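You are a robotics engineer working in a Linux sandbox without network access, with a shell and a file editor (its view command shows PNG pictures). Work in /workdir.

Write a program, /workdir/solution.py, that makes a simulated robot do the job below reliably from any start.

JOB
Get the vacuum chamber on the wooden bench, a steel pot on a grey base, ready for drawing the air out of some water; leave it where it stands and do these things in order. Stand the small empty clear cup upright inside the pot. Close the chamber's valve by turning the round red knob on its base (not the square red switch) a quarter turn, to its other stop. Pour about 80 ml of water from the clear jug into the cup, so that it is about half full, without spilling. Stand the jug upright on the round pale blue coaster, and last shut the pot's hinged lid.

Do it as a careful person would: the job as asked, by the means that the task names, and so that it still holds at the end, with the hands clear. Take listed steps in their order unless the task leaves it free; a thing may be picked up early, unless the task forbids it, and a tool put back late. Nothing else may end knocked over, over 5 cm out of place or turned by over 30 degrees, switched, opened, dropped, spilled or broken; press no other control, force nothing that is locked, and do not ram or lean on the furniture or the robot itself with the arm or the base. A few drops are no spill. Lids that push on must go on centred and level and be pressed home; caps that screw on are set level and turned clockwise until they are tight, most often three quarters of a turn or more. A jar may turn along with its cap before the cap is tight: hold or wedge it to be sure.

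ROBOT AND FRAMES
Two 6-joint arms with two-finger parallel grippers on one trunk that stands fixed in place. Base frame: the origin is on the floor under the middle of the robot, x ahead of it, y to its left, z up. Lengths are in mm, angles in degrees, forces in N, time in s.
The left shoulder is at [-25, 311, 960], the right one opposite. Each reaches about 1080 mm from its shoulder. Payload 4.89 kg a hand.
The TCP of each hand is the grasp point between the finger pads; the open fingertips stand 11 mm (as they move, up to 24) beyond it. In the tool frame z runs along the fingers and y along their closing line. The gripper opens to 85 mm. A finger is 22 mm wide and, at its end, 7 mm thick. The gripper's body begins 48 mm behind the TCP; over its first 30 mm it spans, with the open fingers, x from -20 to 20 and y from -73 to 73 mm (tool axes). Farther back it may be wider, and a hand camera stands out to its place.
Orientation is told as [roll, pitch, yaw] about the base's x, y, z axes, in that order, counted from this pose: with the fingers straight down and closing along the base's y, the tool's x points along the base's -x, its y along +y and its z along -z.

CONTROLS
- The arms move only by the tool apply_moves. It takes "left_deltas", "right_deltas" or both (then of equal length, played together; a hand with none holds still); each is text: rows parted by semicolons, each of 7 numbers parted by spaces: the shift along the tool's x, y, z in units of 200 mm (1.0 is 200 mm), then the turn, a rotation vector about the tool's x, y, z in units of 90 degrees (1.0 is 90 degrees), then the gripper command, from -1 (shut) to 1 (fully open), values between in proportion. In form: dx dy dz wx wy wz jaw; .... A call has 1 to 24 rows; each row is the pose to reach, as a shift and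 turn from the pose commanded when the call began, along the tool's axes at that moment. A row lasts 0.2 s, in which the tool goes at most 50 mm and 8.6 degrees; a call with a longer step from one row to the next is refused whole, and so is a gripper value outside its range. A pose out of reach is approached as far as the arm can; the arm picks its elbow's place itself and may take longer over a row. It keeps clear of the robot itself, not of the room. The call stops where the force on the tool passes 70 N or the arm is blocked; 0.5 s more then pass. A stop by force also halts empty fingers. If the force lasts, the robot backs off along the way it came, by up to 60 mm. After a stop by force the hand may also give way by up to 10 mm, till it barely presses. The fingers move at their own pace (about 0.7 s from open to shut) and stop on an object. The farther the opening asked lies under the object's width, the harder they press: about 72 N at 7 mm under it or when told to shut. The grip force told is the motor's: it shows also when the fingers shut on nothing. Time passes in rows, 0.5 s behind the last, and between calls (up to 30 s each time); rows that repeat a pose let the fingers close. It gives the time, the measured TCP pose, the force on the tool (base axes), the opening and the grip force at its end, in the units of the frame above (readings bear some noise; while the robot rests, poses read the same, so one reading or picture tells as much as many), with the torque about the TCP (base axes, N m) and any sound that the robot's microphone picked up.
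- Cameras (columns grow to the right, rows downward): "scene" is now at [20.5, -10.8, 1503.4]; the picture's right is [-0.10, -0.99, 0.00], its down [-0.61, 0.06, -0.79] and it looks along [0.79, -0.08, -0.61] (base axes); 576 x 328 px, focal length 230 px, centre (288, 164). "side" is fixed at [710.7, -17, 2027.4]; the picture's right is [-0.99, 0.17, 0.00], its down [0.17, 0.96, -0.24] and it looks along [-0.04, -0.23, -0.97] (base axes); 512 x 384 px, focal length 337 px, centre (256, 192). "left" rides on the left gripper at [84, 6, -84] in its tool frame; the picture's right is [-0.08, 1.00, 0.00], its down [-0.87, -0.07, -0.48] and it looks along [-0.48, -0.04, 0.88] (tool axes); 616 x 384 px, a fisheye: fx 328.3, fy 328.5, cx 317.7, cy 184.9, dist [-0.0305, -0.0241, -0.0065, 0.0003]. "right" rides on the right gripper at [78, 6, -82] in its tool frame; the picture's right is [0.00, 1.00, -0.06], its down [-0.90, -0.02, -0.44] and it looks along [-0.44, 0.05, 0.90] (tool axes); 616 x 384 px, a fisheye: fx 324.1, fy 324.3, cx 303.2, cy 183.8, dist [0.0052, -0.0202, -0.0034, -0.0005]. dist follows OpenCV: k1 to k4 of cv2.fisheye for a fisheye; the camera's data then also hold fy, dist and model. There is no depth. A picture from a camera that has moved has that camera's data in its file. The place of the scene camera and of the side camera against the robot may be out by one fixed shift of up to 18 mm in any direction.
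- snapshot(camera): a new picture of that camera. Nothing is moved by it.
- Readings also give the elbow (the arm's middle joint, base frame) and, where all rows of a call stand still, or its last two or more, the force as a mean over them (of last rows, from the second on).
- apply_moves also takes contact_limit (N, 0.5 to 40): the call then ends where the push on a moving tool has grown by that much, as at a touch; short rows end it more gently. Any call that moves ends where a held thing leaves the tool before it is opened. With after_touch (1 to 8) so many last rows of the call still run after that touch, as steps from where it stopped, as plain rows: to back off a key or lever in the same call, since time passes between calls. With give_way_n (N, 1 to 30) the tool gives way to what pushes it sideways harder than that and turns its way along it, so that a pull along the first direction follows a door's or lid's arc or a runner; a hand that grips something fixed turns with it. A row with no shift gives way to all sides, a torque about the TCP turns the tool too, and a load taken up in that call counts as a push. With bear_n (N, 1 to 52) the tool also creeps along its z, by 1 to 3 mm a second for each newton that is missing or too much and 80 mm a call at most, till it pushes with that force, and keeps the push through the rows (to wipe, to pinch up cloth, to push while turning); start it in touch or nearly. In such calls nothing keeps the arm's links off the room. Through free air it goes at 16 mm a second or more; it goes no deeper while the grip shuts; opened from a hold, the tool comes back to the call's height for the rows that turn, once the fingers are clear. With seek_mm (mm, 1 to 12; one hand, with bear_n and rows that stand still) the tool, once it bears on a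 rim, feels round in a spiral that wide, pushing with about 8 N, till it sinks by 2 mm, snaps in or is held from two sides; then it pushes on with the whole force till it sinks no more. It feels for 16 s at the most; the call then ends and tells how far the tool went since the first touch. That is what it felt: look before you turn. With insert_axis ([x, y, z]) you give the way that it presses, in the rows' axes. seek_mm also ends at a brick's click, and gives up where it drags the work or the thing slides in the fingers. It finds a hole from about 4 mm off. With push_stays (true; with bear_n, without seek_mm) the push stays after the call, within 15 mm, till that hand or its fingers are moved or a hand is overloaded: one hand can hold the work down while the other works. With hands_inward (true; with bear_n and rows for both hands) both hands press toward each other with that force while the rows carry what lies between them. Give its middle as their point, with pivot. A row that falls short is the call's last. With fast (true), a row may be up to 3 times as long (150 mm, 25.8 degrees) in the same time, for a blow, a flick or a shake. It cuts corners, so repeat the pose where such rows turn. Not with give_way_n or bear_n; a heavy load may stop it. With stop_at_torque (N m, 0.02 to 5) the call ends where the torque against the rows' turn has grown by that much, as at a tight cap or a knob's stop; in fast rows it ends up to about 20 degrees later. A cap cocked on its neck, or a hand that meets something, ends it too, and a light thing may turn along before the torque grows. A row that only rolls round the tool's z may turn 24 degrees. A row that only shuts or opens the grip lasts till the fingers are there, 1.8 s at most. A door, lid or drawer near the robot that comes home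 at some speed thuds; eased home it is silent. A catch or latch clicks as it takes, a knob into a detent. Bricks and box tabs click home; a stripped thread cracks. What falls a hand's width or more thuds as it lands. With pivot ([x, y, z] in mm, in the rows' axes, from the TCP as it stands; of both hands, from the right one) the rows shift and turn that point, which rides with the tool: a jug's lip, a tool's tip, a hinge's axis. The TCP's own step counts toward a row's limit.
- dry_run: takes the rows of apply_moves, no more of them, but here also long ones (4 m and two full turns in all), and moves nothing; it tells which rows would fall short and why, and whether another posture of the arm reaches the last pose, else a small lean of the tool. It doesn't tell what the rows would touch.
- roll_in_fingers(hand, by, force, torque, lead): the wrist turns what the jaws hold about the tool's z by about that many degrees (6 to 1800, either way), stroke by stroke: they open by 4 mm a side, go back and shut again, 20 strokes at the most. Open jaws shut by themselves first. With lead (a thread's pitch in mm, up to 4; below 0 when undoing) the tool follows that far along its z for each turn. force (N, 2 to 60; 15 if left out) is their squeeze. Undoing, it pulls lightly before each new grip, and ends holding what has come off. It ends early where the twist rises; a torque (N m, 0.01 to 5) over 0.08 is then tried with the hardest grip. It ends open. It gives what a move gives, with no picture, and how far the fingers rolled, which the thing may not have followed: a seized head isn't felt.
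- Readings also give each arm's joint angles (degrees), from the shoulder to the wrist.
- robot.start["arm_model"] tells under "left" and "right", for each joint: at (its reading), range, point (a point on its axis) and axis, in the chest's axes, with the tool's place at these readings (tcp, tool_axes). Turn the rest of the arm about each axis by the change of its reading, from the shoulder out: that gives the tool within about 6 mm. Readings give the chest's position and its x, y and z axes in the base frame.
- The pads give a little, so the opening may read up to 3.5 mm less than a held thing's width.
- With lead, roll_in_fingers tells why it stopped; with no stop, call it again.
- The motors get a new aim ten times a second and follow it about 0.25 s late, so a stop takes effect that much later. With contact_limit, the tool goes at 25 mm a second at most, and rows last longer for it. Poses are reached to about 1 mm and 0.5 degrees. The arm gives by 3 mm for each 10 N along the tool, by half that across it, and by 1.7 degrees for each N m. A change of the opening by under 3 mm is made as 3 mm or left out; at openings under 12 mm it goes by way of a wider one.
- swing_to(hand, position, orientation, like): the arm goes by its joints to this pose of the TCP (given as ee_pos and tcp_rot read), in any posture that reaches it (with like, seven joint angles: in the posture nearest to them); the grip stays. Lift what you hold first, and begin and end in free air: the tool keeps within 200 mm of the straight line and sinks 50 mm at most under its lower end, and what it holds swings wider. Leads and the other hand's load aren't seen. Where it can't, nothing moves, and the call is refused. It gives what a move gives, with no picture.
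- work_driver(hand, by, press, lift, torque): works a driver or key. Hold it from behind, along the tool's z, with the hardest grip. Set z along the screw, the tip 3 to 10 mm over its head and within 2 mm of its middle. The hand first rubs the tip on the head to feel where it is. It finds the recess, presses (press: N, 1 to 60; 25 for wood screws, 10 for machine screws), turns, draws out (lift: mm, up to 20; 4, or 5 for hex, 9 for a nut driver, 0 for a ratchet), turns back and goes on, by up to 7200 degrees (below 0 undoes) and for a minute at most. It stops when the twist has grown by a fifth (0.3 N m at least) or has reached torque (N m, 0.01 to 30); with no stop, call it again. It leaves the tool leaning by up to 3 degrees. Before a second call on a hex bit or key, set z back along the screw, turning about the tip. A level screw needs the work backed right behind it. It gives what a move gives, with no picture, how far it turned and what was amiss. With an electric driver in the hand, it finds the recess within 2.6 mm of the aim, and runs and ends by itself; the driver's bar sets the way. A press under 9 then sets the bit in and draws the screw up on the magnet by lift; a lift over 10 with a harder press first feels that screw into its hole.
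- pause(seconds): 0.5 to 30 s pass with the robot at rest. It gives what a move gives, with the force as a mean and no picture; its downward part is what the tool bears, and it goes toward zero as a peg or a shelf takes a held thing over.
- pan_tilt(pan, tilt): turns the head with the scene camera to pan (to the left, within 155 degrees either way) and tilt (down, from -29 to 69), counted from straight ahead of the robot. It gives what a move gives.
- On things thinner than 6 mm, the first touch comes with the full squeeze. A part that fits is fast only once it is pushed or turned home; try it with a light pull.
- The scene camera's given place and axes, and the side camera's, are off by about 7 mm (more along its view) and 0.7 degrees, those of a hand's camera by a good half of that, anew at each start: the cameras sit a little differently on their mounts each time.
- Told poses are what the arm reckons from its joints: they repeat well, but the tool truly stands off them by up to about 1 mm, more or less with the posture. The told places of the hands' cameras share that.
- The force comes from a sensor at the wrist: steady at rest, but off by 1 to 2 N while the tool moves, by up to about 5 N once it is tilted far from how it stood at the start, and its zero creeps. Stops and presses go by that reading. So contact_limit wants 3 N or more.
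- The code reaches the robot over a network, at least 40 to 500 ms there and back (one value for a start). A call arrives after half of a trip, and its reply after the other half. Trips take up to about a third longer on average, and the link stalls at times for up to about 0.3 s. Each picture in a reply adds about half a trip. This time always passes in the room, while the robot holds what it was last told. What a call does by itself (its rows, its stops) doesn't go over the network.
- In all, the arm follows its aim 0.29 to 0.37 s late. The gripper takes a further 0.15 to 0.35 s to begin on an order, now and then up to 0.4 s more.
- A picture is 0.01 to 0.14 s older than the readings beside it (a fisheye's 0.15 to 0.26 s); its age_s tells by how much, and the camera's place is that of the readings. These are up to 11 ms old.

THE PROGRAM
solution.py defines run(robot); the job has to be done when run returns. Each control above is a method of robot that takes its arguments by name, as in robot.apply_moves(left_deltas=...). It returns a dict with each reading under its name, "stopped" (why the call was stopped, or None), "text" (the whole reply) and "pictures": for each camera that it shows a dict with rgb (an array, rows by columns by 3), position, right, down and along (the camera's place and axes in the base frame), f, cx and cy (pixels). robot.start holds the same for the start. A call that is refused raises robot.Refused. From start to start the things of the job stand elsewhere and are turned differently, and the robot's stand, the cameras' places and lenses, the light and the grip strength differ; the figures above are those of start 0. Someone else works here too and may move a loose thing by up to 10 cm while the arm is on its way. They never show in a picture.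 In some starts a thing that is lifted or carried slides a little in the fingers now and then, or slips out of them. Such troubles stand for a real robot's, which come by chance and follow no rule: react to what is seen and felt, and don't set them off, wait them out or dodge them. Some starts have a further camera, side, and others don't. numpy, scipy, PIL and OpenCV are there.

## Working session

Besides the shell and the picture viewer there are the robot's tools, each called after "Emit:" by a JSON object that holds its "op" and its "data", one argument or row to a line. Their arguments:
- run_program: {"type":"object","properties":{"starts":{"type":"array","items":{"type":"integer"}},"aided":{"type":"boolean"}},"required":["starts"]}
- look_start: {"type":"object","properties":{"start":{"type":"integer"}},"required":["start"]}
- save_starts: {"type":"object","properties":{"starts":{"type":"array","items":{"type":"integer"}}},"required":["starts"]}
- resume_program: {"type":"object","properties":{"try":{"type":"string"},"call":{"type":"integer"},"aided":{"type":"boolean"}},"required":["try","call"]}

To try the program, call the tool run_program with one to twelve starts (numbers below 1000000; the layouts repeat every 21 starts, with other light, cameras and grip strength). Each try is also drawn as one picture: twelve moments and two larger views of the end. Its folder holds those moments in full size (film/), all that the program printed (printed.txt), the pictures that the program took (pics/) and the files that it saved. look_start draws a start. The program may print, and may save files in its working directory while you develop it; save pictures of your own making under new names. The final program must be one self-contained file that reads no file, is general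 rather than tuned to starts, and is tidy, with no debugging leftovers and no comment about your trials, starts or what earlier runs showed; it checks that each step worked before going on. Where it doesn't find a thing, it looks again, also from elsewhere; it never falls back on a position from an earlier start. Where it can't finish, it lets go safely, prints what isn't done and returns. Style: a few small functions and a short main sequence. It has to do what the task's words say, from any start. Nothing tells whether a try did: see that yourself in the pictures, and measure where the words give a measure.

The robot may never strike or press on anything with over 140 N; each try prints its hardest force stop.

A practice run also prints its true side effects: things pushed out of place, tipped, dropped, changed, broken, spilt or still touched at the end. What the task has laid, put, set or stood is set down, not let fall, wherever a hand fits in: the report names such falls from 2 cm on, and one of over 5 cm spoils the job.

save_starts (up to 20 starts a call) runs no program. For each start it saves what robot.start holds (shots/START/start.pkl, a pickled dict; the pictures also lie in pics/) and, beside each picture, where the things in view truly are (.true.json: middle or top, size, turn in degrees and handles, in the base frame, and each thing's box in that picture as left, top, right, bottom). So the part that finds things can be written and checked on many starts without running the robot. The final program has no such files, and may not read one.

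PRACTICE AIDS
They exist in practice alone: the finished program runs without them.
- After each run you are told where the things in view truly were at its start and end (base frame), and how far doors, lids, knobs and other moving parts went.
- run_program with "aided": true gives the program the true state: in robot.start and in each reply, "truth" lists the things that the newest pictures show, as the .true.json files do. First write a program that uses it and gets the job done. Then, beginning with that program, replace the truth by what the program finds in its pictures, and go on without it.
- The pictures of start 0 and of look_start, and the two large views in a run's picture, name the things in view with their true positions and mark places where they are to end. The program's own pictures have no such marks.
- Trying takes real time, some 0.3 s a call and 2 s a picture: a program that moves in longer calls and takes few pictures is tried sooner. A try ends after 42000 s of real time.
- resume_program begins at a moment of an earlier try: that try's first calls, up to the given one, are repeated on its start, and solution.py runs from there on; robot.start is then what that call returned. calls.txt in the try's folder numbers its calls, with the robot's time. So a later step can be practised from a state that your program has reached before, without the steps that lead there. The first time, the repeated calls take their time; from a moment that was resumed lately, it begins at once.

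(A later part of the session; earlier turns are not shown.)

```bash
cd /workdir && cat src/50_steps.py
```

```text
# ---------------------------------------------------------------- the steps

def spot_chamber(bench):
    """Finds the chamber roughly with the head's camera."""
    picture = bench.robot.snapshot(camera='scene')['pictures']['scene']
    for pan, tilt in [(0, 45), (30, 45), (-30, 45), (0, 62), (60, 45), (-60, 45), (0, 30)]:
        bench.chamber = find_chamber(picture)
        if bench.chamber is not None:
            return
        bench.robot.pan_tilt(pan=pan, tilt=tilt)
        picture = bench.robot.snapshot(camera='scene')['pictures']['scene']
    raise Failed('the chamber is nowhere to be seen')


def measure_chamber(bench):
    """Sees the pot's rim with each hand turned several ways. That gives its place and the cameras' errors."""
    rows, seen = [np.c_[np.zeros((6, 3)), np.eye(6) / 8]], [np.zeros(6)]
    for hand, roll in product(bench.hands, (-110, 0, 110)):
        rim, hand.camera_error = spot(bench.chamber, POT_TOP * Z), np.zeros(3)
        outward = bearing(rim - SHOULDER * [1, hand.side, 1])
        views = bench.views([hand], rim, [220, 270], (25, 55), outward + np.arange(-30, 31, 15), [roll])
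        chamber = find_rim(bench.look(*views[0]), bench.chamber) if views else None
        if chamber is not None:
            bench.chamber = chamber
            rows.append(np.hstack([np.eye(3)] + [hand.pose[:3, :3] * (hand is which) for which in bench.hands]))
            seen.append(chamber[:3, 3])
    if len(seen) < 5:
        raise Failed("the pot's rim is not seen well enough")
    middle, *errors = np.linalg.lstsq(np.vstack(rows), np.concatenate(seen), rcond=None)[0].reshape(3, 3)
    bench.chamber[:3, 3] = middle
    for hand, error in zip(bench.hands, errors):
        hand.camera_error = error


def survey(bench):
    spot_chamber(bench)
    measure_chamber(bench)
    bench.locate(bench.jug)


def cup_way(bench, grip, swing):
    """The cup's frames from its stand to just over the pot's floor, with the knuckles in the middle of the pot."""
    here, there = bench.cup.frame, bench.chamber @ turn(Z, swing) @ shift(34 * grip[:3, 2] * [1, 1, 0])
    return np.array([here, shift(190 * Z) @ here, shift(190 * Z) @ there, shift((POT_FLOOR + 18) * Z) @ there])


def plan_cup(bench):
    def way_in(heading, lean):
        return np.array([shift(CUP_GRIP * Z) @ pointing(heading, lean) @ shift(-back * Z) for back in (100, 42, 0)])

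    def cost(hand, heading, lean, swing):
        way, obstacles = way_in(heading, lean), bench.obstacles(hand, but=cup)
        return (strain(hand.side, cup.frame @ way, obstacles, OPEN) + abs(lean) / 40 + abs(swing) / 900
                + strain(hand.side, cup_way(bench, way[-1], swing) @ way[-1], obstacles, cup.release_gap,
                         moved_balls(np.linalg.inv(way[-1]), cup.balls)))

    cup = bench.cup
    options = ranked(cost, bench.hands, COMPASS, (0, 12, -12, 22, -22, 32), (0, 45, -45, 90, -90))
    hand, heading, lean, swing = first(options, 'bring the cup into the pot')
    return hand, way_in(heading, lean), swing


def stand_cup(bench):
    """Brings the cup into the pot, unless it is there already, and sees that it stands upright in it."""
    cup = bench.cup
    if cup.frame is None or np.hypot(*(cup.frame - bench.chamber)[:2, 3]) > POT_RADIUS:
        bench.locate(cup)
        hand, way_in, swing = bench.take(cup, lambda: plan_cup(bench))
        frames = cup_way(bench, way_in[-1], swing)
        hand.carry(frames[1:])
        hand.set_down()
        hand.move(frames[-2] @ hand.grip, stride=20)
    if bench.sight(cup, bench.chamber @ shift(POT_FLOOR * Z), 40, slant=25) is None:
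        raise Failed('the cup is not seen upright in the pot')


def knob_pose(bench, lean, twist, back=0):
    return bench.chamber @ shift(KNOB - 10 * X) @ turn(X, twist) @ pointing(0, lean) @ shift(-(16 + back) * Z)


def close_valve(bench):
    """Turns the knob anticlockwise, stroke by stroke, until its stop is felt."""
    def cost(hand, lean, middle):
        way = [knob_pose(bench, lean, middle + twist, back) for twist, back in [(0, 90), (0, 0), (20, 0), (-20, 0)]]
        return strain(hand.side, way, bench.obstacles(hand), 30) + abs(lean - 30) / 200 + abs(middle) / 50

    hand, lean, middle = first(ranked(cost, bench.hands, (15, 20, 25, 30, 35, 40, 50), (0, 10, -10)), 'reach the knob')
    bench.travel(hand, knob_pose(bench, lean, middle, 90))
    for back in (90, 60, 120):
        hand.move(knob_pose(bench, lean, middle, back))
        chamber = find_knob(hand.picture(), bench.chamber)
        if chamber is not None:
            break
    else:
        raise Failed('the knob is not seen')
    bench.chamber, hand.gap = chamber, 30
    hand.move(knob_pose(bench, lean, middle, 30), stride=15)
    if hand.move(knob_pose(bench, lean, middle), stride=4, contact_limit=7):
        raise Failed('the fingers met something on their way to the knob')
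    for _ in range(5):
        hand.move(*[knob_pose(bench, lean, middle + twist) for twist in (0, 10, 20)])
        hand.set_gap(16)
        if not hand.holds():
            raise Failed('the fingers missed the knob')
        start = hand.pose
        stiff = hand.move(*[knob_pose(bench, lean, middle + twist) for twist in range(15, -21, -5)],
                          swivel=2.1, stop_at_torque=0.25)
        bench.knob_turned += np.degrees(np.arccos(np.clip(start[:3, 1] @ hand.pose[:3, 1], -1, 1)))
        if stiff and bench.knob_turned > 85:
            break
        hand.set_gap(30)
    else:
        raise Failed("the knob's stop is not felt")
    axle = bench.chamber @ shift(KNOB)
    hand.set_gap(19)
    hand.move(axle @ turn(X, -4) @ np.linalg.inv(axle) @ hand.pose, swivel=1)
    hand.set_gap(30)
    hand.move(hand.pose @ shift(-40 * Z), knob_pose(bench, lean, middle, 90), stride=25)


def jug_way_in(x, z, heading, lean):
    """In the jug's frame: from a look at its rim, along the fingers to the grip."""
    aim = pointing(heading, lean) @ turn(Z, 180)
    view = shift(JUG_TOP * Z) @ aim @ shift(-CAMERA - 190 * SIGHT)
    return np.array([view] + [shift([x, 0, z]) @ aim @ shift(-back * Z) for back in (85, 45, 1)])


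def jug_strain(bench, hand, way_in, frames):
    """The strain of gripping the jug where the frames begin, and of carrying it through them."""
    obstacles, load = bench.obstacles(hand, but=bench.jug), moved_balls(np.linalg.inv(way_in[-1]), bench.jug.balls)
    gripping = strain(hand.side, frames[0] @ way_in, obstacles, OPEN)
    if gripping == np.inf:
        return gripping
    length = between(frames[1:] @ way_in[1], frames[:-1] @ way_in[1]).sum()
    return gripping + strain(hand.side, frames @ way_in[-1], obstacles, OPEN, load) + length / 1500


def tilted_jug(bench, heading, tilt):
    """The jug with its lip over the cup, as low as the pot's rim allows."""
    frame = bench.cup.frame @ turn(Z, heading) @ shift(-LIP_SHORT * X)
    to_rim = POT_RADIUS + (frame - bench.chamber)[:3, 3] @ frame[:3, 0]
    height = POT_TOP - POT_FLOOR + 26 + to_rim / np.tan(np.radians(tilt))
    return frame @ shift(height * Z) @ turn(Y, tilt) @ shift(-LIP)


def low_way(stand, goal, angle):
    """The jug's frames from its stand to the goal's place, while it turns by the angle."""
    return np.array([shift((goal - stand)[:3, 3] * part) @ stand @ turn(Z, angle * part) for part in np.linspace(0, 1, 13)])


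def jug_way(bench, stand, heading):
    """The jug's frames from a stand to the pot: low and upright to the chamber's side, then tilted and over it."""
    ready, stand_here = tilted_jug(bench, heading, CARRY_TILT), np.linalg.inv(bench.chamber) @ stand
    beside = bench.chamber @ shift(BESIDE * [1, np.sign(stand_here[1, 3]), 1])
    low = shift(30 * Z) @ low_way(stand, beside, (heading - bearing(stand_here[:, 0]) + 180) % 360 - 180)
    aside = (spot(low[-1], 85 * Z) - spot(ready, 85 * Z)) * [1, 1, 0]
    return np.array([stand, shift(14 * Z) @ stand, *low, shift(aside + 40 * Z) @ ready, shift(40 * Z) @ ready, ready])


def ways_to_coaster(bench, hand, way_in, heading):
    """The jug's frames from the pot to the coaster. The easiest ways come first."""
    def frames(facing):
        return jug_way(bench, bench.coaster.frame @ shift(COASTER_TOP * Z) @ turn(Z, facing), heading)

    options = ranked(lambda facing: jug_strain(bench, hand, way_in, frames(facing)), range(0, 360, 10))
    return [frames(facing)[::-1] for facing, in options]


def pour_plans(bench, stand):
    """Each plan is a hand, its way in, the spout's heading, and the other hand's view of the cup."""
    def frames(heading):
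        return np.r_[jug_way(bench, stand, heading), [tilted_jug(bench, heading, tilt) for tilt in (55, 66, LAST_TILT)]]

    def cost(hand, grip, heading):
        return jug_strain(bench, hand, jug_way_in(*grip), frames(heading))

    for hand, grip, heading in ranked(cost, bench.hands, BODY_GRIPS, range(-110, 111, 10)):
        way_in, watcher = jug_way_in(*grip), bench.other(hand)
        busy = cluster(robot_balls(hand.side, hand.joints(*frames(heading)[-4:] @ way_in[-1]), OPEN,
                                   moved_balls(np.linalg.inv(way_in[-1]), bench.jug.balls)) + [0, 0, 0, 8])
        if ways_to_coaster(bench, hand, way_in, heading):
            views = bench.views([watcher], spot(bench.cup.frame, 45 * Z), [260, 320, 400], (24, 38), busy=[busy])
            for _, view in views[:8]:
                if list(routes(watcher.side, watcher.rest, view, [*bench.obstacles(watcher, bench.jug), busy], OPEN)):
                    yield hand, way_in, heading, view


def coaster_plans(bench, stand):
    """Each plan is a hand, its way in and the jug's frames from the stand onto the coaster."""
    def frames(angle):
        way = low_way(stand, bench.coaster.frame @ shift(COASTER_TOP * Z), angle)
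        return np.array([stand, *shift(28 * Z) @ way, shift(14 * Z) @ way[-1], way[-1]])

    def cost(hand, grip, angle):
        return sum(jug_strain(bench, hand, jug_way_in(*grip), frames(angle)[::order]) for order in (1, -1))

    for hand, grip, angle in ranked(cost, bench.hands, BODY_GRIPS, range(-120, 121, 10)):
        yield hand, jug_way_in(*grip), frames(angle)


def swivel_plans(bench, later_plans):
    """Plans that slide the jug round by its handle, on the spot or toward the chamber, to make later plans possible."""
    def cost(hand, grip):
        return sum(jug_strain(bench, hand, jug_way_in(*grip), frames[::order]) for order in (1, -1))

    jug = bench.jug.frame
    nearer = low_way(jug, bench.chamber @ shift(BESIDE), 0)[[5, 10]]
    goals = [jug] + [goal for goal in nearer if between(goal, bench.coaster.frame) > 105]
    for leeway, goal, angle in product((12, 5), goals, sorted(range(-180, 181, 10), key=abs)):
        frames = low_way(jug, goal, angle)
        options = ranked(cost, bench.hands, HANDLE_GRIPS)
        if options and all(any(later_plans(bench, frames[-1] @ turn(Z, error))) for error in (-leeway, leeway)):
            yield from ((hand, jug_way_in(*grip), frames) for hand, grip in options)


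def take_jug(bench, plans):
    """Grips the jug's body for the best of the plans, after turning it to hand if there is none. Gives that plan."""
    jug = bench.jug
    if not any(plans(bench, jug.frame)):
        hand, _, frames = bench.take(jug, lambda: first(swivel_plans(bench, plans), 'turn the jug to hand'))
        hand.move(*jug.frame @ np.linalg.inv(frames[0]) @ frames @ hand.grip, **jug.pace)
        hand.release()
        bench.locate(jug)
    return bench.take(jug, lambda: first(plans(bench, jug.frame), 'lift the jug'))


def fill_cup(bench, hand, heading, watcher):
    """Tips the jug a little farther each time, and reads the level in the cup once the water is calm again."""
    while (missing := WANTED_ML - water_in_cup(watcher.picture(), bench.cup.frame)) > 6:
        hand.check_load()
        bench.tilt += min(3, missing / ML_PER_DEGREE)
        if bench.tilt > LAST_TILT + 10:
            raise Failed(f'{missing:.0f} ml are still missing with the jug tipped all the way')
        for tilt, seconds in [(bench.tilt, 2.5), (bench.tilt - 6, 1.5)]:
            hand.move(tilted_jug(bench, heading, tilt) @ hand.grip, swivel=1.5)
            bench.robot.pause(seconds=seconds)
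    bench.filled = True


def pour_water(bench):
    """Fills the cup half, and brings the jug to the coaster in the same grip."""
    if bench.filled:
        return
    for thing in (bench.coaster, bench.jug):
        bench.locate(thing)
    hand, way_in, heading, view = take_jug(bench, pour_plans)
    there = jug_way(bench, bench.jug.frame, heading)
    back = first(ways_to_coaster(bench, hand, way_in, heading), 'reach the coaster')
    hand.carry(there[1:-3])
    hand.carry(there[-3:])
    watcher = bench.other(hand)
    watcher.gap = OPEN
    bench.travel(watcher, view, alone=False)
    fill_cup(bench, hand, heading, watcher)
    hand.move(there[-1] @ hand.grip, swivel=3)
    bench.travel(watcher, watcher.rest, alone=False)
    hand.carry(back[1:-1])
    hand.set_down()


def stand_jug(bench):
    """Sees that the jug stands on the coaster, and sets it there if it doesn't."""
    for _ in range(3):
        bench.locate(bench.jug)
        goal = bench.coaster.frame @ shift(COASTER_TOP * Z)
        if between(bench.jug.frame, goal) < 14 and bench.jug.frame[2, 3] > goal[2, 3] - 4:
            return
        bench.sight(bench.coaster, bench.coaster.frame, NEAR)
        hand, _, frames = take_jug(bench, coaster_plans)
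        hand.carry(frames[1:-1])
        hand.set_down()
    raise Failed('the jug does not stay on the coaster')


def shut_lid(bench):
    """Hooks the fingertips behind the lid's top edge, leads it down, and presses it home by its handle."""
    def arc(heading, lean, on_lid, on_tool, openings):
        places = [spot(shift(HINGE) @ turn(Y, opening), on_lid) for opening in openings]
        return [bench.chamber @ shift(place) @ pointing(heading, lean) @ shift(-np.array(on_tool)) for place in places]

    def leading(*aim):
        way = arc(*aim, LID_EDGE, [11, 0, 24], range(106, 9, -6))
        return [shift(45 * Z) @ way[0], *way, way[-1] @ shift(-55 * Z)]

    def cost(hand, heading, lean):
        return strain(hand.side, leading(heading, lean), bench.obstacles(hand, 'lid'), 14) + abs(heading) / 50 + lean / 100

    hand, *aim = first(ranked(cost, bench.hands, (0, 15, -15, 30, -30), (25, 35, 45)), 'reach the lid')
    above, behind, *down = leading(*aim)
    over, shut, beyond = arc(*aim, LID_HANDLE, [0, 0, 28.5], (16, 0, -4))
    hand.gap = 14
    bench.travel(hand, above)
    if hand.move(behind, stride=5, contact_limit=6):
        raise Failed('the fingers met something on their way behind the lid')
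    hand.move(*down, over, stride=10)
    for force in (8, 20, 40):
        if hand.move(beyond, stride=2.5, contact_limit=force) and between(hand.pose, shut) < 4:
            return
    raise Failed('the lid is not felt lying on the rim')


def attempt(bench, step, tries=4):
    """Does a step, beginning anew with clear hands after a mishap. Tells whether it was done."""
    for failures in range(tries):
        try:
            if failures:
                bench.clear_hands()
            step(bench)
            return True
        except (Failed, bench.robot.Refused) as mishap:
            print(f'{step.__name__}: {mishap}')
    return False


def run(robot):
    bench = Bench(robot)
    steps = [survey, stand_cup, close_valve, pour_water, stand_jug, shut_lid]
    while steps and attempt(bench, steps[0]):
        steps.pop(0)
    attempt(bench, Bench.clear_hands)
    print('Not done: ' + ', '.join(step.__name__.replace('_', ' ') for step in steps) if steps else 'All done.')
```

```bash
cd /workdir && cat src/30_sight.py
```

```text
# ---------------------------------------------------------------- sight

def lens(picture, angle):
    """How far from the picture's centre, in focal lengths, a ray at this angle to the camera's axis falls."""
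    if picture.get('model') == 'fisheye':
        return angle * np.polyval([*picture['dist'][::-1], 1], angle ** 2)
    return np.tan(angle)


def project(picture, points):
    x, y, z = ((points - picture['position']) @ picture[axis] for axis in ('right', 'down', 'along'))
    aside = np.hypot(x, y) + 1e-9
    scale = lens(picture, np.minimum(np.arctan2(aside, z), 1.35)) / aside
    return np.stack([picture['cx'] - 0.5 + picture['f'] * x * scale,
                     picture['cy'] - 0.5 + picture.get('fy', picture['f']) * y * scale], -1)


def on_plane(picture, pixels, height):
    """Where the pixels' rays meet the level plane at this height."""
    flat = (pixels + 0.5 - [picture['cx'], picture['cy']]) / [picture['f'], picture.get('fy', picture['f'])]
    angles, aside = np.linspace(0, 1.3, 400), np.linalg.norm(flat, axis=-1, keepdims=True) + 1e-9
    slope = np.tan(np.interp(aside, lens(picture, angles), angles)) / aside
    rays = flat * slope @ np.array([picture['right'], picture['down']]) + picture['along']
    return picture['position'] + rays * (height - picture['position'][2]) / rays[..., 2:]


def colours(picture, pixels):
    """The logarithms of red, green and blue at a grid of pixels; NaN outside the picture."""
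    if 'log' not in picture:
        picture['log'] = cv2.GaussianBlur(np.log(picture['rgb'] + np.float32(12)), (0, 0), 0.6)
    return cv2.remap(picture['log'], np.float32(pixels), None, cv2.INTER_LINEAR, borderValue=[np.nan] * 3)


@dataclass
class Outline:
    """A level loop on a thing, and how it shows: at which offsets outward of it a tone is high and low."""
    points: np.ndarray
    tone: tuple
    clear: float
    high: tuple
    low: tuple

    def distance(self, picture, frame):
        return np.linalg.norm(spot(frame, self.points[0] * Z) - picture['position'])

    def contrast(self, tone_at):
        high, low = ([tone_at(offset) for offset in offsets] for offsets in (self.high, self.low))
        return np.nan_to_num(np.min(high, axis=0) - np.max(low, axis=0)) / self.clear

    def across(self, picture, frame, offsets):
        """The loop's pixels, their outward directions, and the contrast at these offsets from each of them."""
        def tone_at(more):
            return colours(picture, pixels[:, None] + (offsets + more)[:, None] * outward[:, None]) @ self.tone

        pixels = project(picture, spot(frame, self.points))
        zoom = max(1, 200 / self.distance(picture, frame))
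        outward = unit(np.roll(pixels, -1, 0) - np.roll(pixels, 1, 0))[:, ::-1] * [-zoom, zoom]
        return pixels, outward, self.contrast(tone_at)

    def match(self, picture, frame, play=0.4):
        """How well the picture shows each point of the loop at this frame: 1 at best."""
        return np.clip(self.across(picture, frame, np.linspace(-play, play, 5))[2].max(1), -0.3, 1)

    def candidates(self, picture, frame, reach, count=6):
        """The frames within reach, on the same level, where the picture is most like the loop's round part."""
        def tone_at(more):
            i, j = np.rint(margin + way * (radius / cell + more)).astype(int)
            return plan[i:i + size, j:j + size]

        radius = np.median(np.hypot(*self.points[:, :2].T))
        cell = 1.2 * self.distance(picture, frame) / picture['f']
        margin, size = int(radius / cell) + 8, 2 * int(reach / cell) + 1
        ticks = (np.arange(size + 2 * margin) - size // 2 - margin) * cell
        grid = np.stack(np.meshgrid(ticks, ticks, self.points[:1, 2], indexing='ij'), -1)[:, :, 0]
        plan, score = colours(picture, project(picture, spot(frame, grid))) @ np.float32(self.tone), 0
        for way in circle(1, 0, 48)[:, :2]:
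            score += np.clip(self.contrast(tone_at), -0.5, 1.2)
        peaks = np.argwhere((score == maximum_filter(score, 21)) & (score > 0))
        peaks = sorted(peaks, key=lambda peak: -score[tuple(peak)])[:count]
        return [frame @ shift([*(peak - size // 2) * cell, 0]) for peak in peaks]

    def fit(self, picture, frame, leeway, spans=(10, 6, 4, 2)):
        """Moves the frame until the loop lies on its picture. leeway: its likely shifts and turns, by its own axes."""
        def moved(change):
            return frame @ shift(middle + change[:3] * leeway[:3]) @ turn(change[3:] * leeway[3:], 1) @ shift(-middle)

        def misfit(change):
            off = ((project(picture, spot(moved(change), self.points)) - pixels) * outward).sum(1) / (outward ** 2).sum(1)
            return np.r_[(off - offsets[contrast.argmax(1)]) * np.clip(contrast.max(1), 0, 1), change]

        middle, change = self.points[0] * Z, np.zeros(6)
        for span in spans:
            offsets = np.linspace(-span, span, 41)
            pixels, outward, contrast = self.across(picture, moved(change), offsets)
            change = least_squares(misfit, change, loss='cauchy', f_scale=span / 4).x
        return moved(change)

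    def find(self, picture, frame, reach, leeway, angles=(0,), needed=0.55):
        """The frame near this one at which the loop shows best, if it shows well enough anywhere."""
        def match(frame):
            return self.match(picture, frame).mean()

        frames = [self.fit(picture, max((place @ turn(Z, angle) for angle in angles),
                                        key=lambda turned: self.match(picture, turned, 2).mean()), leeway)
                  for place in (self.candidates(picture, frame, reach) if reach else [frame])]
        return max((frame for frame in frames if match(frame) > needed), key=match, default=None)


SPOUT = 11.2 * np.exp(-(np.fft.fftfreq(72, 1 / 360) / 19.5) ** 2)
POT_RIM = Outline(circle(76.3, 149.6), (0, 1, 0), 0.25, high=(1.6,), low=(-1.6,))
CUP_RIM = Outline(circle(33.2, CUP_TOP), (-0.2, 0, 1), 0.12, high=(-1.6,), low=(1.6, 3.5))
JUG_RIM = Outline(circle(38.9 + SPOUT, JUG_TOP), (0.5, 0.5, 0), 0.15, high=(-3, 3), low=(0,))
COASTER_EDGE = Outline(circle(45.4, COASTER_TOP), (-0.5, 0, 1), 0.2, high=(-4, -1.6), low=(1.6, 4))


def red_spots(picture, height):
    """The middles of the red patches in the picture, taken to lie at this height, and the patches' widths."""
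    redness = cv2.GaussianBlur(np.log(picture['rgb'] + 25.0) @ [1, -1.7, 0.7], (0, 0), 0.8)
    _, _, sizes, middles = cv2.connectedComponentsWithStats(np.uint8(redness > np.median(redness) + 0.22))
    places = on_plane(picture, middles[1:], height)
    return zip(places, np.sqrt(sizes[1:, 4]) * np.linalg.norm(places - picture['position'], axis=1) / picture['f'])


def find_chamber(picture):
    """Looks for two red spots, as far apart as knob and switch, with a pale gauge between and a grey body behind."""
    def likeness(frame):
        gauge, base, rim, bench = colours(picture, project(picture, spot(frame, [
            circle(4, 25, 12) - 112 * X, circle(88, 50, 12), circle(55, POT_TOP, 12),
            np.linspace([-150, -100, 0], [-150, 100, 0], 12)])))
        greyer = (np.median(bench, axis=0) - np.r_[base, rim]) @ [1, 0, -1]
        return np.nan_to_num(np.clip(greyer / 0.25, 0, 1).mean() * np.clip((gauge.mean() - base.mean()) / 0.1, 0.5, 1))

    spots = [place for place, width in red_spots(picture, USUAL_BENCH + KNOB[2]) if 6 < width < 40]
    frames = [shift(knob) @ turn(Z, bearing(switch - knob) - bearing(SWITCH - KNOB)) @ shift(-KNOB)
              for knob, switch in product(spots, spots) if 118 < np.linalg.norm(switch - knob) < 156]
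    return max((frame for frame in frames if likeness(frame) > 0.75), key=likeness, default=None)


def find_knob(picture, chamber):
    """The chamber's frame, turned so that the knob lies where it is seen."""
    patch = KNOB + 4.3 * X
    for place, width in red_spots(picture, chamber[2, 3] + KNOB[2]):
        turned = chamber @ turn(Z, bearing(spot(np.linalg.inv(chamber), place)) - bearing(patch))
        if 14 < width < 30 and np.linalg.norm(spot(turned, patch) - place) < 7 and turned[:, 0] @ chamber[:, 0] > 0.97:
            return turned
    return None


def find_rim(picture, chamber):
    for height in (0, 12, -12, 25, -25):
        if (frame := POT_RIM.find(picture, chamber @ shift(height * Z), 90, [30, 30, 30, 0, 0, 0], needed=0.8)) is not None:
            return frame
    return None


def find_cup(picture, frame, reach):
    return CUP_RIM.find(picture, frame, reach, [20, 20, 0, 0, 0, 0], needed=0.62)


def find_coaster(picture, frame, reach):
    return COASTER_EDGE.find(picture, frame, reach, [20, 20, 0, 0, 0, 0])


def find_jug(picture, frame, reach):
    """From near by, the spout must be seen as well, as it tells where the handle is."""
    if not reach:
        return JUG_RIM.find(picture, frame, 0, [3, 3, 1, 0, 0, 0.5], needed=0.45)
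    frame = JUG_RIM.find(picture, frame, reach, [20, 20, 3, 0, 0, 20], range(0, 360, 10))
    if frame is None or reach > NEAR or JUG_RIM.match(picture, frame)[SPOUT > 3].mean() > 0.75:
        return frame
    return None


def find_held_jug(picture, frame):
    return JUG_RIM.find(picture, frame, 0, [2, 4, 4, 3, 3, 0], needed=0.45)


def water_in_cup(picture, cup):
    """The millilitres in the cup, by the height at which the water's blue-green edge lies on its wall."""
    cup = CUP_RIM.fit(picture, cup, [5, 5, 0, 0, 0, 0], spans=(5, 3, 2))
    levels = np.arange(1.5, 68, 0.5)
    radii = np.interp(levels, [1.5, CUP_TOP], [23.4, 30.8])
    far_side = spot(cup, circle(1, 0)) @ unit(cup[:3, 3] - picture['position'])
    edges = [Outline(circle(radius - 0.8, level), (-1, 0.6, 0.4), 0.05, high=(0,), low=(4,)) for radius, level in zip(radii, levels)]
    scores = [edge.across(picture, cup, np.zeros(1))[2][far_side > far_side.mean()].mean() for edge in edges]
    return np.pi * (radii[:np.argmax(scores)] ** 2).sum() * 0.5 / 1000 if max(scores) > 0.8 else 0.0
```

```bash
cd /workdir && for f in dev/log.py dev/nopour.py dev/mock.py dev/mk.sh dev/why.py dev/f4.py dev/env.py dev/data.py dev/sub.py dev/lg.sh; do echo "=== $f"; cat $f; done
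```

```text
=== dev/log.py


# ================= development logging
import pickle, sys, traceback, time
DEV = dict(T={}, pics=[], t=0)
def true_frames():
    T = DEV['T']
    if 'mixing cup' not in T: return {}
    z = T['vacuum chamber pot']['top'][2] - 56; a = T['vacuum chamber pot']['yaw'] + 90
    fr = lambda p, dz, a: shift([p[0], p[1], p[2] - dz]) @ turn(Z, a)
    return dict(chamber=fr(T['vacuum chamber pot']['top'], 56, a), cup=fr(T['mixing cup']['centre'], 35, a),
                jug=fr(T['water jug']['centre'], 84, T['water jug']['yaw'] + 180) @ shift(19.2*X), coaster=fr(T['resin coaster']['centre'], 4, a))
class Spy:
    def __init__(s, robot):
        s.r, s.start, s.Refused, s.was = robot, robot.start, robot.Refused, {}; s.note(robot.start); s.f = open('log.txt', 'w'); s.n = 0
    def note(s, rep):
        out = ''
        for t in rep.get('truth', []):
            DEV['T'][t['name']] = t
            if t['name'] in ('mixing cup', 'water jug', 'resin coaster', 'vacuum chamber vent valve dial', 'vacuum chamber lid'):
                v = t['now'] if 'now' in t else ([int(x) for x in t['centre']], t['yaw'], t.get('tilt'))
                if s.was.get(t['name']) != v: out += f" {t['name'].split()[-1]}={v}"
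                s.was[t['name']] = v
        return out
    def __getattr__(s, name):
        def call(**k):
            t0 = time.time(); rep = getattr(s.r, name)(**k); ch = s.note(rep); s.n += 1
            st = [f.name for f in traceback.extract_stack() if f.name not in ('call', 'move', 'attempt', '<lambda>')]; st = '>'.join(st[len(st) - st[::-1].index('run'):])
            h = 'left' if 'left_deltas' in k else 'right' if 'right_deltas' in k else None; DEV['t'] = rep.get('time', DEV['t'])
            line = f"{s.n} t={DEV['t']} ({time.time() - t0:.0f}s) {st} {name if not h else h[0]} { {a: b for a, b in k.items() if 'deltas' not in a} or ''}"
            if h: line += f" {rep[h + '_ee_pos']} {rep[h + '_tcp_rot']} F{rep[h + '_force']} gap {rep[h + '_finger_gap']}/{rep[h + '_grasp_force']}"
            if name == 'pause': line += f" {rep.get('left_mean force')} {rep.get('right_mean force')}"
            extra = {a: str(v)[:90] for a, v in rep.items() if not a.startswith(('left_', 'right_', 'chest', 'head', 'left joints', 'right joints')) and a not in ('text', 'time', 'stopped', 'truth', 'pictures')}
            print(line, (extra or '') if name != 'snapshot' else f"pic{len(DEV['pics'])}", ch, file=s.f, flush=True)
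            if name == 'snapshot':
                hands = {x.name: x.pose for x in DEV['bench'].hands}
                DEV['pics'].append({**rep['pictures'][k['camera']], 'cam': k['camera'], 'tag': st, 'true': true_frames(), 'truth': dict(DEV['T']), 'pose': hands, 'errors': {x.name: x.camera_error for x in DEV['bench'].hands}})
            return rep
        return call
def stub(n):
    def f(p, g, reach):
        F = true_frames()[n]
        if n != 'jug': F[:3, :3] = g[:3, :3]
        return F if between(F, g) < reach and DEV['T'][{'cup': 'mixing cup', 'jug': 'water jug', 'coaster': 'resin coaster'}[n]].get('tilt', 0) < 10 else None
    return f
def spied(name, f):
    def g(picture, *a):
        t0 = time.time(); r = f(picture, *a); DEV['pics'][-1].setdefault('calls', []).append((name, a, r))
        v = r if np.ndim(r) < 2 else np.r_[r[:3, 3], bearing(r[:, 0])]
        O = dict(cup=CUP_RIM, jug=JUG_RIM, coaster=COASTER_EDGE, rim=POT_RIM).get(name.split('_')[-1])
        if name == 'find_held_jug' and r is not None:
            D = np.linalg.inv(a[0]) @ r; v = np.r_[spot(D, HANDLE) - HANDLE, Rotation.from_matrix(D[:3, :3]).as_rotvec(degrees=True), np.degrees(np.arccos(min(1, r[2, 2])))]
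        if O and np.ndim(r) == 2: v = np.r_[v, round(100 * O.match(picture, r).mean())]
        print('   ', name, None if v is None else np.round(v, 1).tolist(), f'{time.time() - t0:.1f}s', file=DEV['spy'].f, flush=True); return r
    return g
_run, _init = run, Bench.__init__
def _spy_init(self, robot): _init(self, robot); DEV['bench'] = self
Bench.__init__ = _spy_init
def run(robot):
    G = globals()
    for n in ('find_cup', 'find_jug', 'find_coaster', 'find_chamber', 'find_rim', 'find_knob', 'water_in_cup', 'find_held_jug'): G[n] = spied(n, G[n])
    DEV['spy'] = Spy(robot)
    try: _run(DEV['spy'])
    finally: pickle.dump(DEV['pics'], open('pics.pkl', 'wb')); print('camera errors', [h.camera_error.round(1).tolist() for h in DEV['bench'].hands])
=== dev/nopour.py
def fill_cup(bench, hand, heading, watcher):
    for tilt in (48, 52, 45):
        water_in_cup(watcher.picture(), bench.cup.frame)
        hand.move(tilted_jug(bench, heading, tilt) @ hand.grip, swivel=1.5); bench.robot.pause(seconds=6); hand.check_load()
    bench.filled = True
=== dev/mock.py
"""Kinematic stand-in for the robot: checks the planner on all layouts."""
import sys,time; sys.path.insert(0,'/workdir/dev')
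from truth import truth,start
import glob
for f in sorted(glob.glob('/workdir/src/[1245]*.py')): exec(compile(open(f).read(),f,'exec'))
def frames(s):
    T=truth(s); z=T['mixing cup']['foot_top_z'][0]; a=T['vacuum chamber pot']['yaw']+90
    fr=lambda p,a: shift([p[0],p[1],z])@turn(Z,a)
    return dict(chamber=fr(T['vacuum chamber pot']['top'],a),cup=fr(T['mixing cup']['centre'],a),jug=fr(T['water jug']['centre'],T['water jug']['yaw']+180)@shift(19.2*X),coaster=fr(T['resin coaster']['centre'],a))
class Robot:
    class Refused(Exception): pass
    def __init__(s,n):
        s.start=start(n); s.r=dict(s.start); s.t=0; s.P={h:Hand(s,h,1).pose for h in('left','right')}; s.held=None; s.worst=(99,'')
    def apply_moves(s,**k):
        h='left' if 'left_deltas' in k else 'right'; rows=np.array([r.split() for r in k[h+'_deltas'].split(';')],float); P0=s.P[h]
        D=shift(rows[-1,:3]*200); D[:3,:3]=Rotation.from_rotvec(rows[-1,3:6]*90,degrees=True).as_matrix(); P=s.P[h]=P0@D
        if k.get('contact_limit')==8: P=s.P[h]=sys._getframe(2).f_locals['shut']
        gap=(rows[-1,6]+1)*42.5; s.t+=.2*len(rows)+.9; fn=sys._getframe(2).f_code.co_name; g={60:65,16:20.5,0:17}.get(round(gap))
        name={60:'cup',0:'jug'}.get(round(gap))
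        if name and not s.held: s.held=(h,name,np.linalg.inv(P)@W[name])
        if s.held and s.held[0]==h:
            if name: W[name]=P@s.held[2]
            else: W[s.held[1]][2,3]=W['chamber'][2,3]; s.held=None
        if fn=='travel':
            L=sys._getframe(2).f_locals; way=sys._getframe(1).f_locals['part']; b=robot_balls(L['hand'].side,joints_for(L['hand'].side,way),gap)
            c=[(d(b[...,:3])-b[...,3]).min() for d in L['obstacles']]; s.worst=min(s.worst,(round(min(c)),f'{np.argmin(c)} {sys._getframe(3).f_code.co_name}'))
        s.r={**s.r,h+'_ee_pos':P[:3,3].copy(),h+'_tcp_rot':Rotation.from_matrix(P[:3,:3]*[-1,1,-1]).as_euler('xyz',degrees=True),h+'_finger_gap':g or gap,h+'_grasp_force':30 if g else 0,h+'_mean force':[0,0,-9*(g==17)],
             'stopped':'touch' if 'stop_at_torque' in k or (fn=='set_down' and 'contact_limit' in k) or k.get('contact_limit')==8 else None}
        return s.r
    def pause(s,seconds): s.t+=seconds; return s.r
    def snapshot(s,camera): s.t+=1; return {'pictures':{camera:{'position':np.zeros(3)}}}
def finder(n):
    def f(p,g,reach):
        F=W[n].copy(); F[2,3]=g[2,3] if n!='jug' else W['chamber'][2,3]+8*(between(W['jug'],W['coaster'])<40)
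        if n!='jug': F[:3,:3]=g[:3,:3]
        return F if between(F,g)<(reach or 8) else None
    return f
find_cup,find_jug,find_coaster=map(finder,('cup','jug','coaster'))
find_chamber=lambda p:W['chamber'].copy(); find_rim=lambda p,r:W['chamber'].copy(); find_held_jug=lambda p,f:f; find_knob=lambda p,c:c
def fill_cup(b,h,hd,w): g=h.grip; b.filled=True; LOG.append('=> %s%s h %d turned %d watch d=%d'%(h.name[0],'+-'[int(g[1,2]<0)],hd,bearing((np.linalg.inv(J0)@h.way_back[-1])[:,0]),np.linalg.norm(spot(w.pose,CAMERA)-spot(b.cup.frame,45*Z))))
_ranked=ranked
def ranked(cost,*ch):
    r=_ranked(cost,*ch); fn=sys._getframe(1).f_code.co_name
    if fn=='pour_plans' and sys._getframe(2).f_code.co_name=='first': LOG.append(fn[:6]+':'+(','.join(o.name[0] if isinstance(o,Hand) else str(o) for o in r[0])+'(%.1f/%d)'%(cost(*r[0]),len(r)) if r else 'NONE'))
    elif not r and fn not in('routes','pour_plans','swivel_plans'): LOG.append('no '+fn+'<'+sys._getframe(2).f_code.co_name)
    return r
if __name__=='__main__':
  for s in eval(sys.argv[1]):
    W=frames(s%21); LOG=[]; r=Robot(s%21); t=time.time(); rng=np.random.default_rng(s)
    if s>=21:
        n=rng.choice(['cup','jug','jug','coaster'])
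        while 1:
            F=shift(spot(turn(Z,rng.uniform(0,360)),rng.uniform(50,100)*X))@W[n]@turn(Z,rng.uniform(-30,30)*(n=='jug')); l=(np.linalg.inv(W['chamber'])@F)[:3,3]
            if l[0]>-120 and abs(l[1])>150+30*(n=='jug') and (n=='cup' or between(F,W['jug' if n=='coaster' else 'coaster'])>105): break
        W[n]=F; LOG.append(f'{n}@{l[:2].round()}')
    print=lambda *a:LOG.extend(a); J0=W['jug'].copy()
    try: run(r)
    except Failed as e: LOG.append('FAILED '+str(e))
    del print; LOG=list(dict.fromkeys(LOG))
    print(s,'t',round(r.t),'cpu',round(time.time()-t),r.worst,*LOG,flush=True)
=== dev/mk.sh
#!/bin/bash
cd /workdir; (python3 dev/mock.py "range($1,$2,2)" > dev/o1.txt 2>&1 &  python3 dev/mock.py "range($1+1,$2,2)" > dev/o2.txt 2>&1; wait); sort -n dev/o1.txt dev/o2.txt | sed 's/ All done.//; s/plan_c://g; s/pour_p://g'| cut -c1-330
=== dev/why.py
exec(open('/workdir/dev/mock.py').read().split("if __name__")[0])
def why(side,way,obstacles,gap,load=NO_BALLS):
    joints = joints_for(side, np.r_[way[:1], stepped([way[0], *way], 30, 15)])
    m = np.minimum(joints - JOINT_MIN, JOINT_MAX - joints)
    balls = robot_balls(side, joints, gap, load)
    c=np.array([(d(balls[..., :3]) - balls[..., 3]) for d in obstacles])
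    return 'J%d@%d/%d=%d'%(*np.unravel_index(m.argmin(),m.shape)[::-1],len(m),m.min())+' O%d@%d b%d=%d'%(*np.unravel_index(c.argmin(),c.shape),c.min())
def setup(s):
    global W,LOG
    W=frames(s); LOG=[]; b=Bench(Robot(s)); b.chamber=W['chamber']; b.jug.frame=W['jug']; b.coaster.frame=W['coaster']; b.cup.frame=b.chamber@shift(POT_FLOOR*Z); return b
=== dev/f4.py
exec(open('/workdir/dev/why.py').read())
def rng(v): return f'{v[0]}..{v[-1]}({len(v)})' if v else '-'
for s in eval(sys.argv[1]):
    b=setup(s); print(s,'pot',b.chamber[:2,3].round(),round(bearing(b.chamber[:,0])),'coaster',(np.linalg.inv(b.chamber)@b.coaster.frame)[:2,3].round(),'jug',(np.linalg.inv(b.chamber)@b.jug.frame)[:2,3].round())
    for hand in b.hands:
      O=b.obstacles(hand,b.jug)
      for g in BODY_GRIPS:
        w=jug_way_in(*g); load=moved_balls(np.linalg.inv(w[-1]),b.jug.balls)
        at=lambda F,a: shift(F[:3,3])@turn(Z,bearing(b.chamber[:,0])+a-g[2])
        G=[a for a in range(-180,180,10) if strain(hand.side,at(b.jug.frame,a)@w,O,85)<np.inf]
        if not G: continue
        C=[a for a in range(-180,180,10) if strain(hand.side,at(b.coaster.frame,a)@shift(8*Z)@w,O,85)<np.inf]
        B=[a for a in range(-180,180,10) if strain(hand.side,[at(b.chamber@shift(BESIDE),a)@shift(30*Z)@w[-1]],O,85,load)<np.inf]
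        hs=[h for h in range(-110,111,10) if strain(hand.side,np.array([tilted_jug(b,h,t) for t in (45,60,78)])@w[-1],O,85,load)<np.inf]
        V=[]
        for h in hs[::2]:
            busy=cluster(robot_balls(hand.side, hand.joints(*np.array([tilted_jug(b,h,t) for t in (45,55,66,78)]) @ w[-1]), OPEN,load) + [0, 0, 0, 8])
            if b.views([b.other(hand)], spot(b.cup.frame, 45 * Z), [260, 320, 400], (24, 38), busy=[busy]): V.append(h+g[2])
        print(f"   {hand.name[0]}{'+-'[g[2]<0]} fingers: grip {rng(G)} beside {rng(B)} coaster {rng(C)} pour {rng([h+g[2] for h in hs])} view {rng(V)}",flush=True)
=== dev/env.py
import sys,glob,time; sys.path.insert(0,'/workdir/dev')
from data import *
for f in sorted(glob.glob('/workdir/src/[123]*.py')): exec(compile(open(f).read(),f,'exec'))
np.set_printoptions(suppress=True,linewidth=200,precision=2)
def crop(p,P,mm,im=None):
    c=project(p,P); r=int(mm*p['f']/np.linalg.norm(P-p['position']))
    return cv2.getRectSubPix(p['rgb'] if im is None else im,(2*r,2*r),tuple(map(float,c)))
def label(im,t,size=None):
    im=cv2.resize(np.ascontiguousarray(im),size or im.shape[1::-1],interpolation=cv2.INTER_CUBIC)
    if im.ndim==2: im=np.dstack([im]*3)
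    cv2.putText(im,t,(3,13),0,.42,(255,0,0),1,cv2.LINE_AA); return im
from truth import truth,start
def frames(s):
    T=truth(s); z=T['mixing cup']['foot_top_z'][0]; a=T['vacuum chamber pot']['yaw']+90
    fr=lambda p,a: shift([p[0],p[1],z])@turn(Z,a)
    return dict(chamber=fr(T['vacuum chamber pot']['top'],a),cup=fr(T['mixing cup']['centre'],a),jug=fr(T['water jug']['centre'],T['water jug']['yaw']+180)@shift(19.2*X),coaster=fr(T['resin coaster']['centre'],a))
=== dev/data.py
import pickle,glob,sys
sys.path.insert(0,'/workdir/dev')
from mont import mont
def calls(name,pat='01[1-9]*'):
    for d in sorted(glob.glob('/workdir/runs/'+pat)):
        try: P=pickle.load(open(d+'/pics.pkl','rb'))
        except FileNotFoundError: continue
        for i,p in enumerate(P):
            if d.split('/')[-1]<'013' and 'jug' in p['true']: p['true']['jug'][:3,3]-=3.3*p['true']['jug'][:3,0]
            for n,a,r in p.get('calls',[]):
                if n==name: p['id']=f"{d.split('/')[-1].replace('_start','/')}:{i}"; yield p,a,r
=== dev/sub.py
def sub(f,*pairs):
    s=open(f).read()
    for a,b in pairs:
        assert a in s,(f,a); s=s.replace(a,b)
    open(f,'w').write(s)
def swap(f,a,b,new):
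    s=open(f).read(); i=s.index(a); j=s.index(b,i) if b else len(s)
    open(f,'w').write(s[:i]+new+s[j:])
=== dev/lg.sh
#!/bin/bash
# lg.sh run from to
awk -v a=$2 -v b=$3 '/^[0-9]/{n=$1} n>=a && n<=b' runs/$1/log.txt | sed "s/'stopped in row \([0-9]*\) ([a-z]* hand)': /STOP\1 /; s/the force on the tool changed by as much as was asked[^}]*/touch/; s/{'camera': //; s/'contact_limit': /cl/; s/ ([0-9]*s)//; s/\.[0-9]\([],]\)/\1/g; s/, /,/g" | cut -c1-${4:-200}
```

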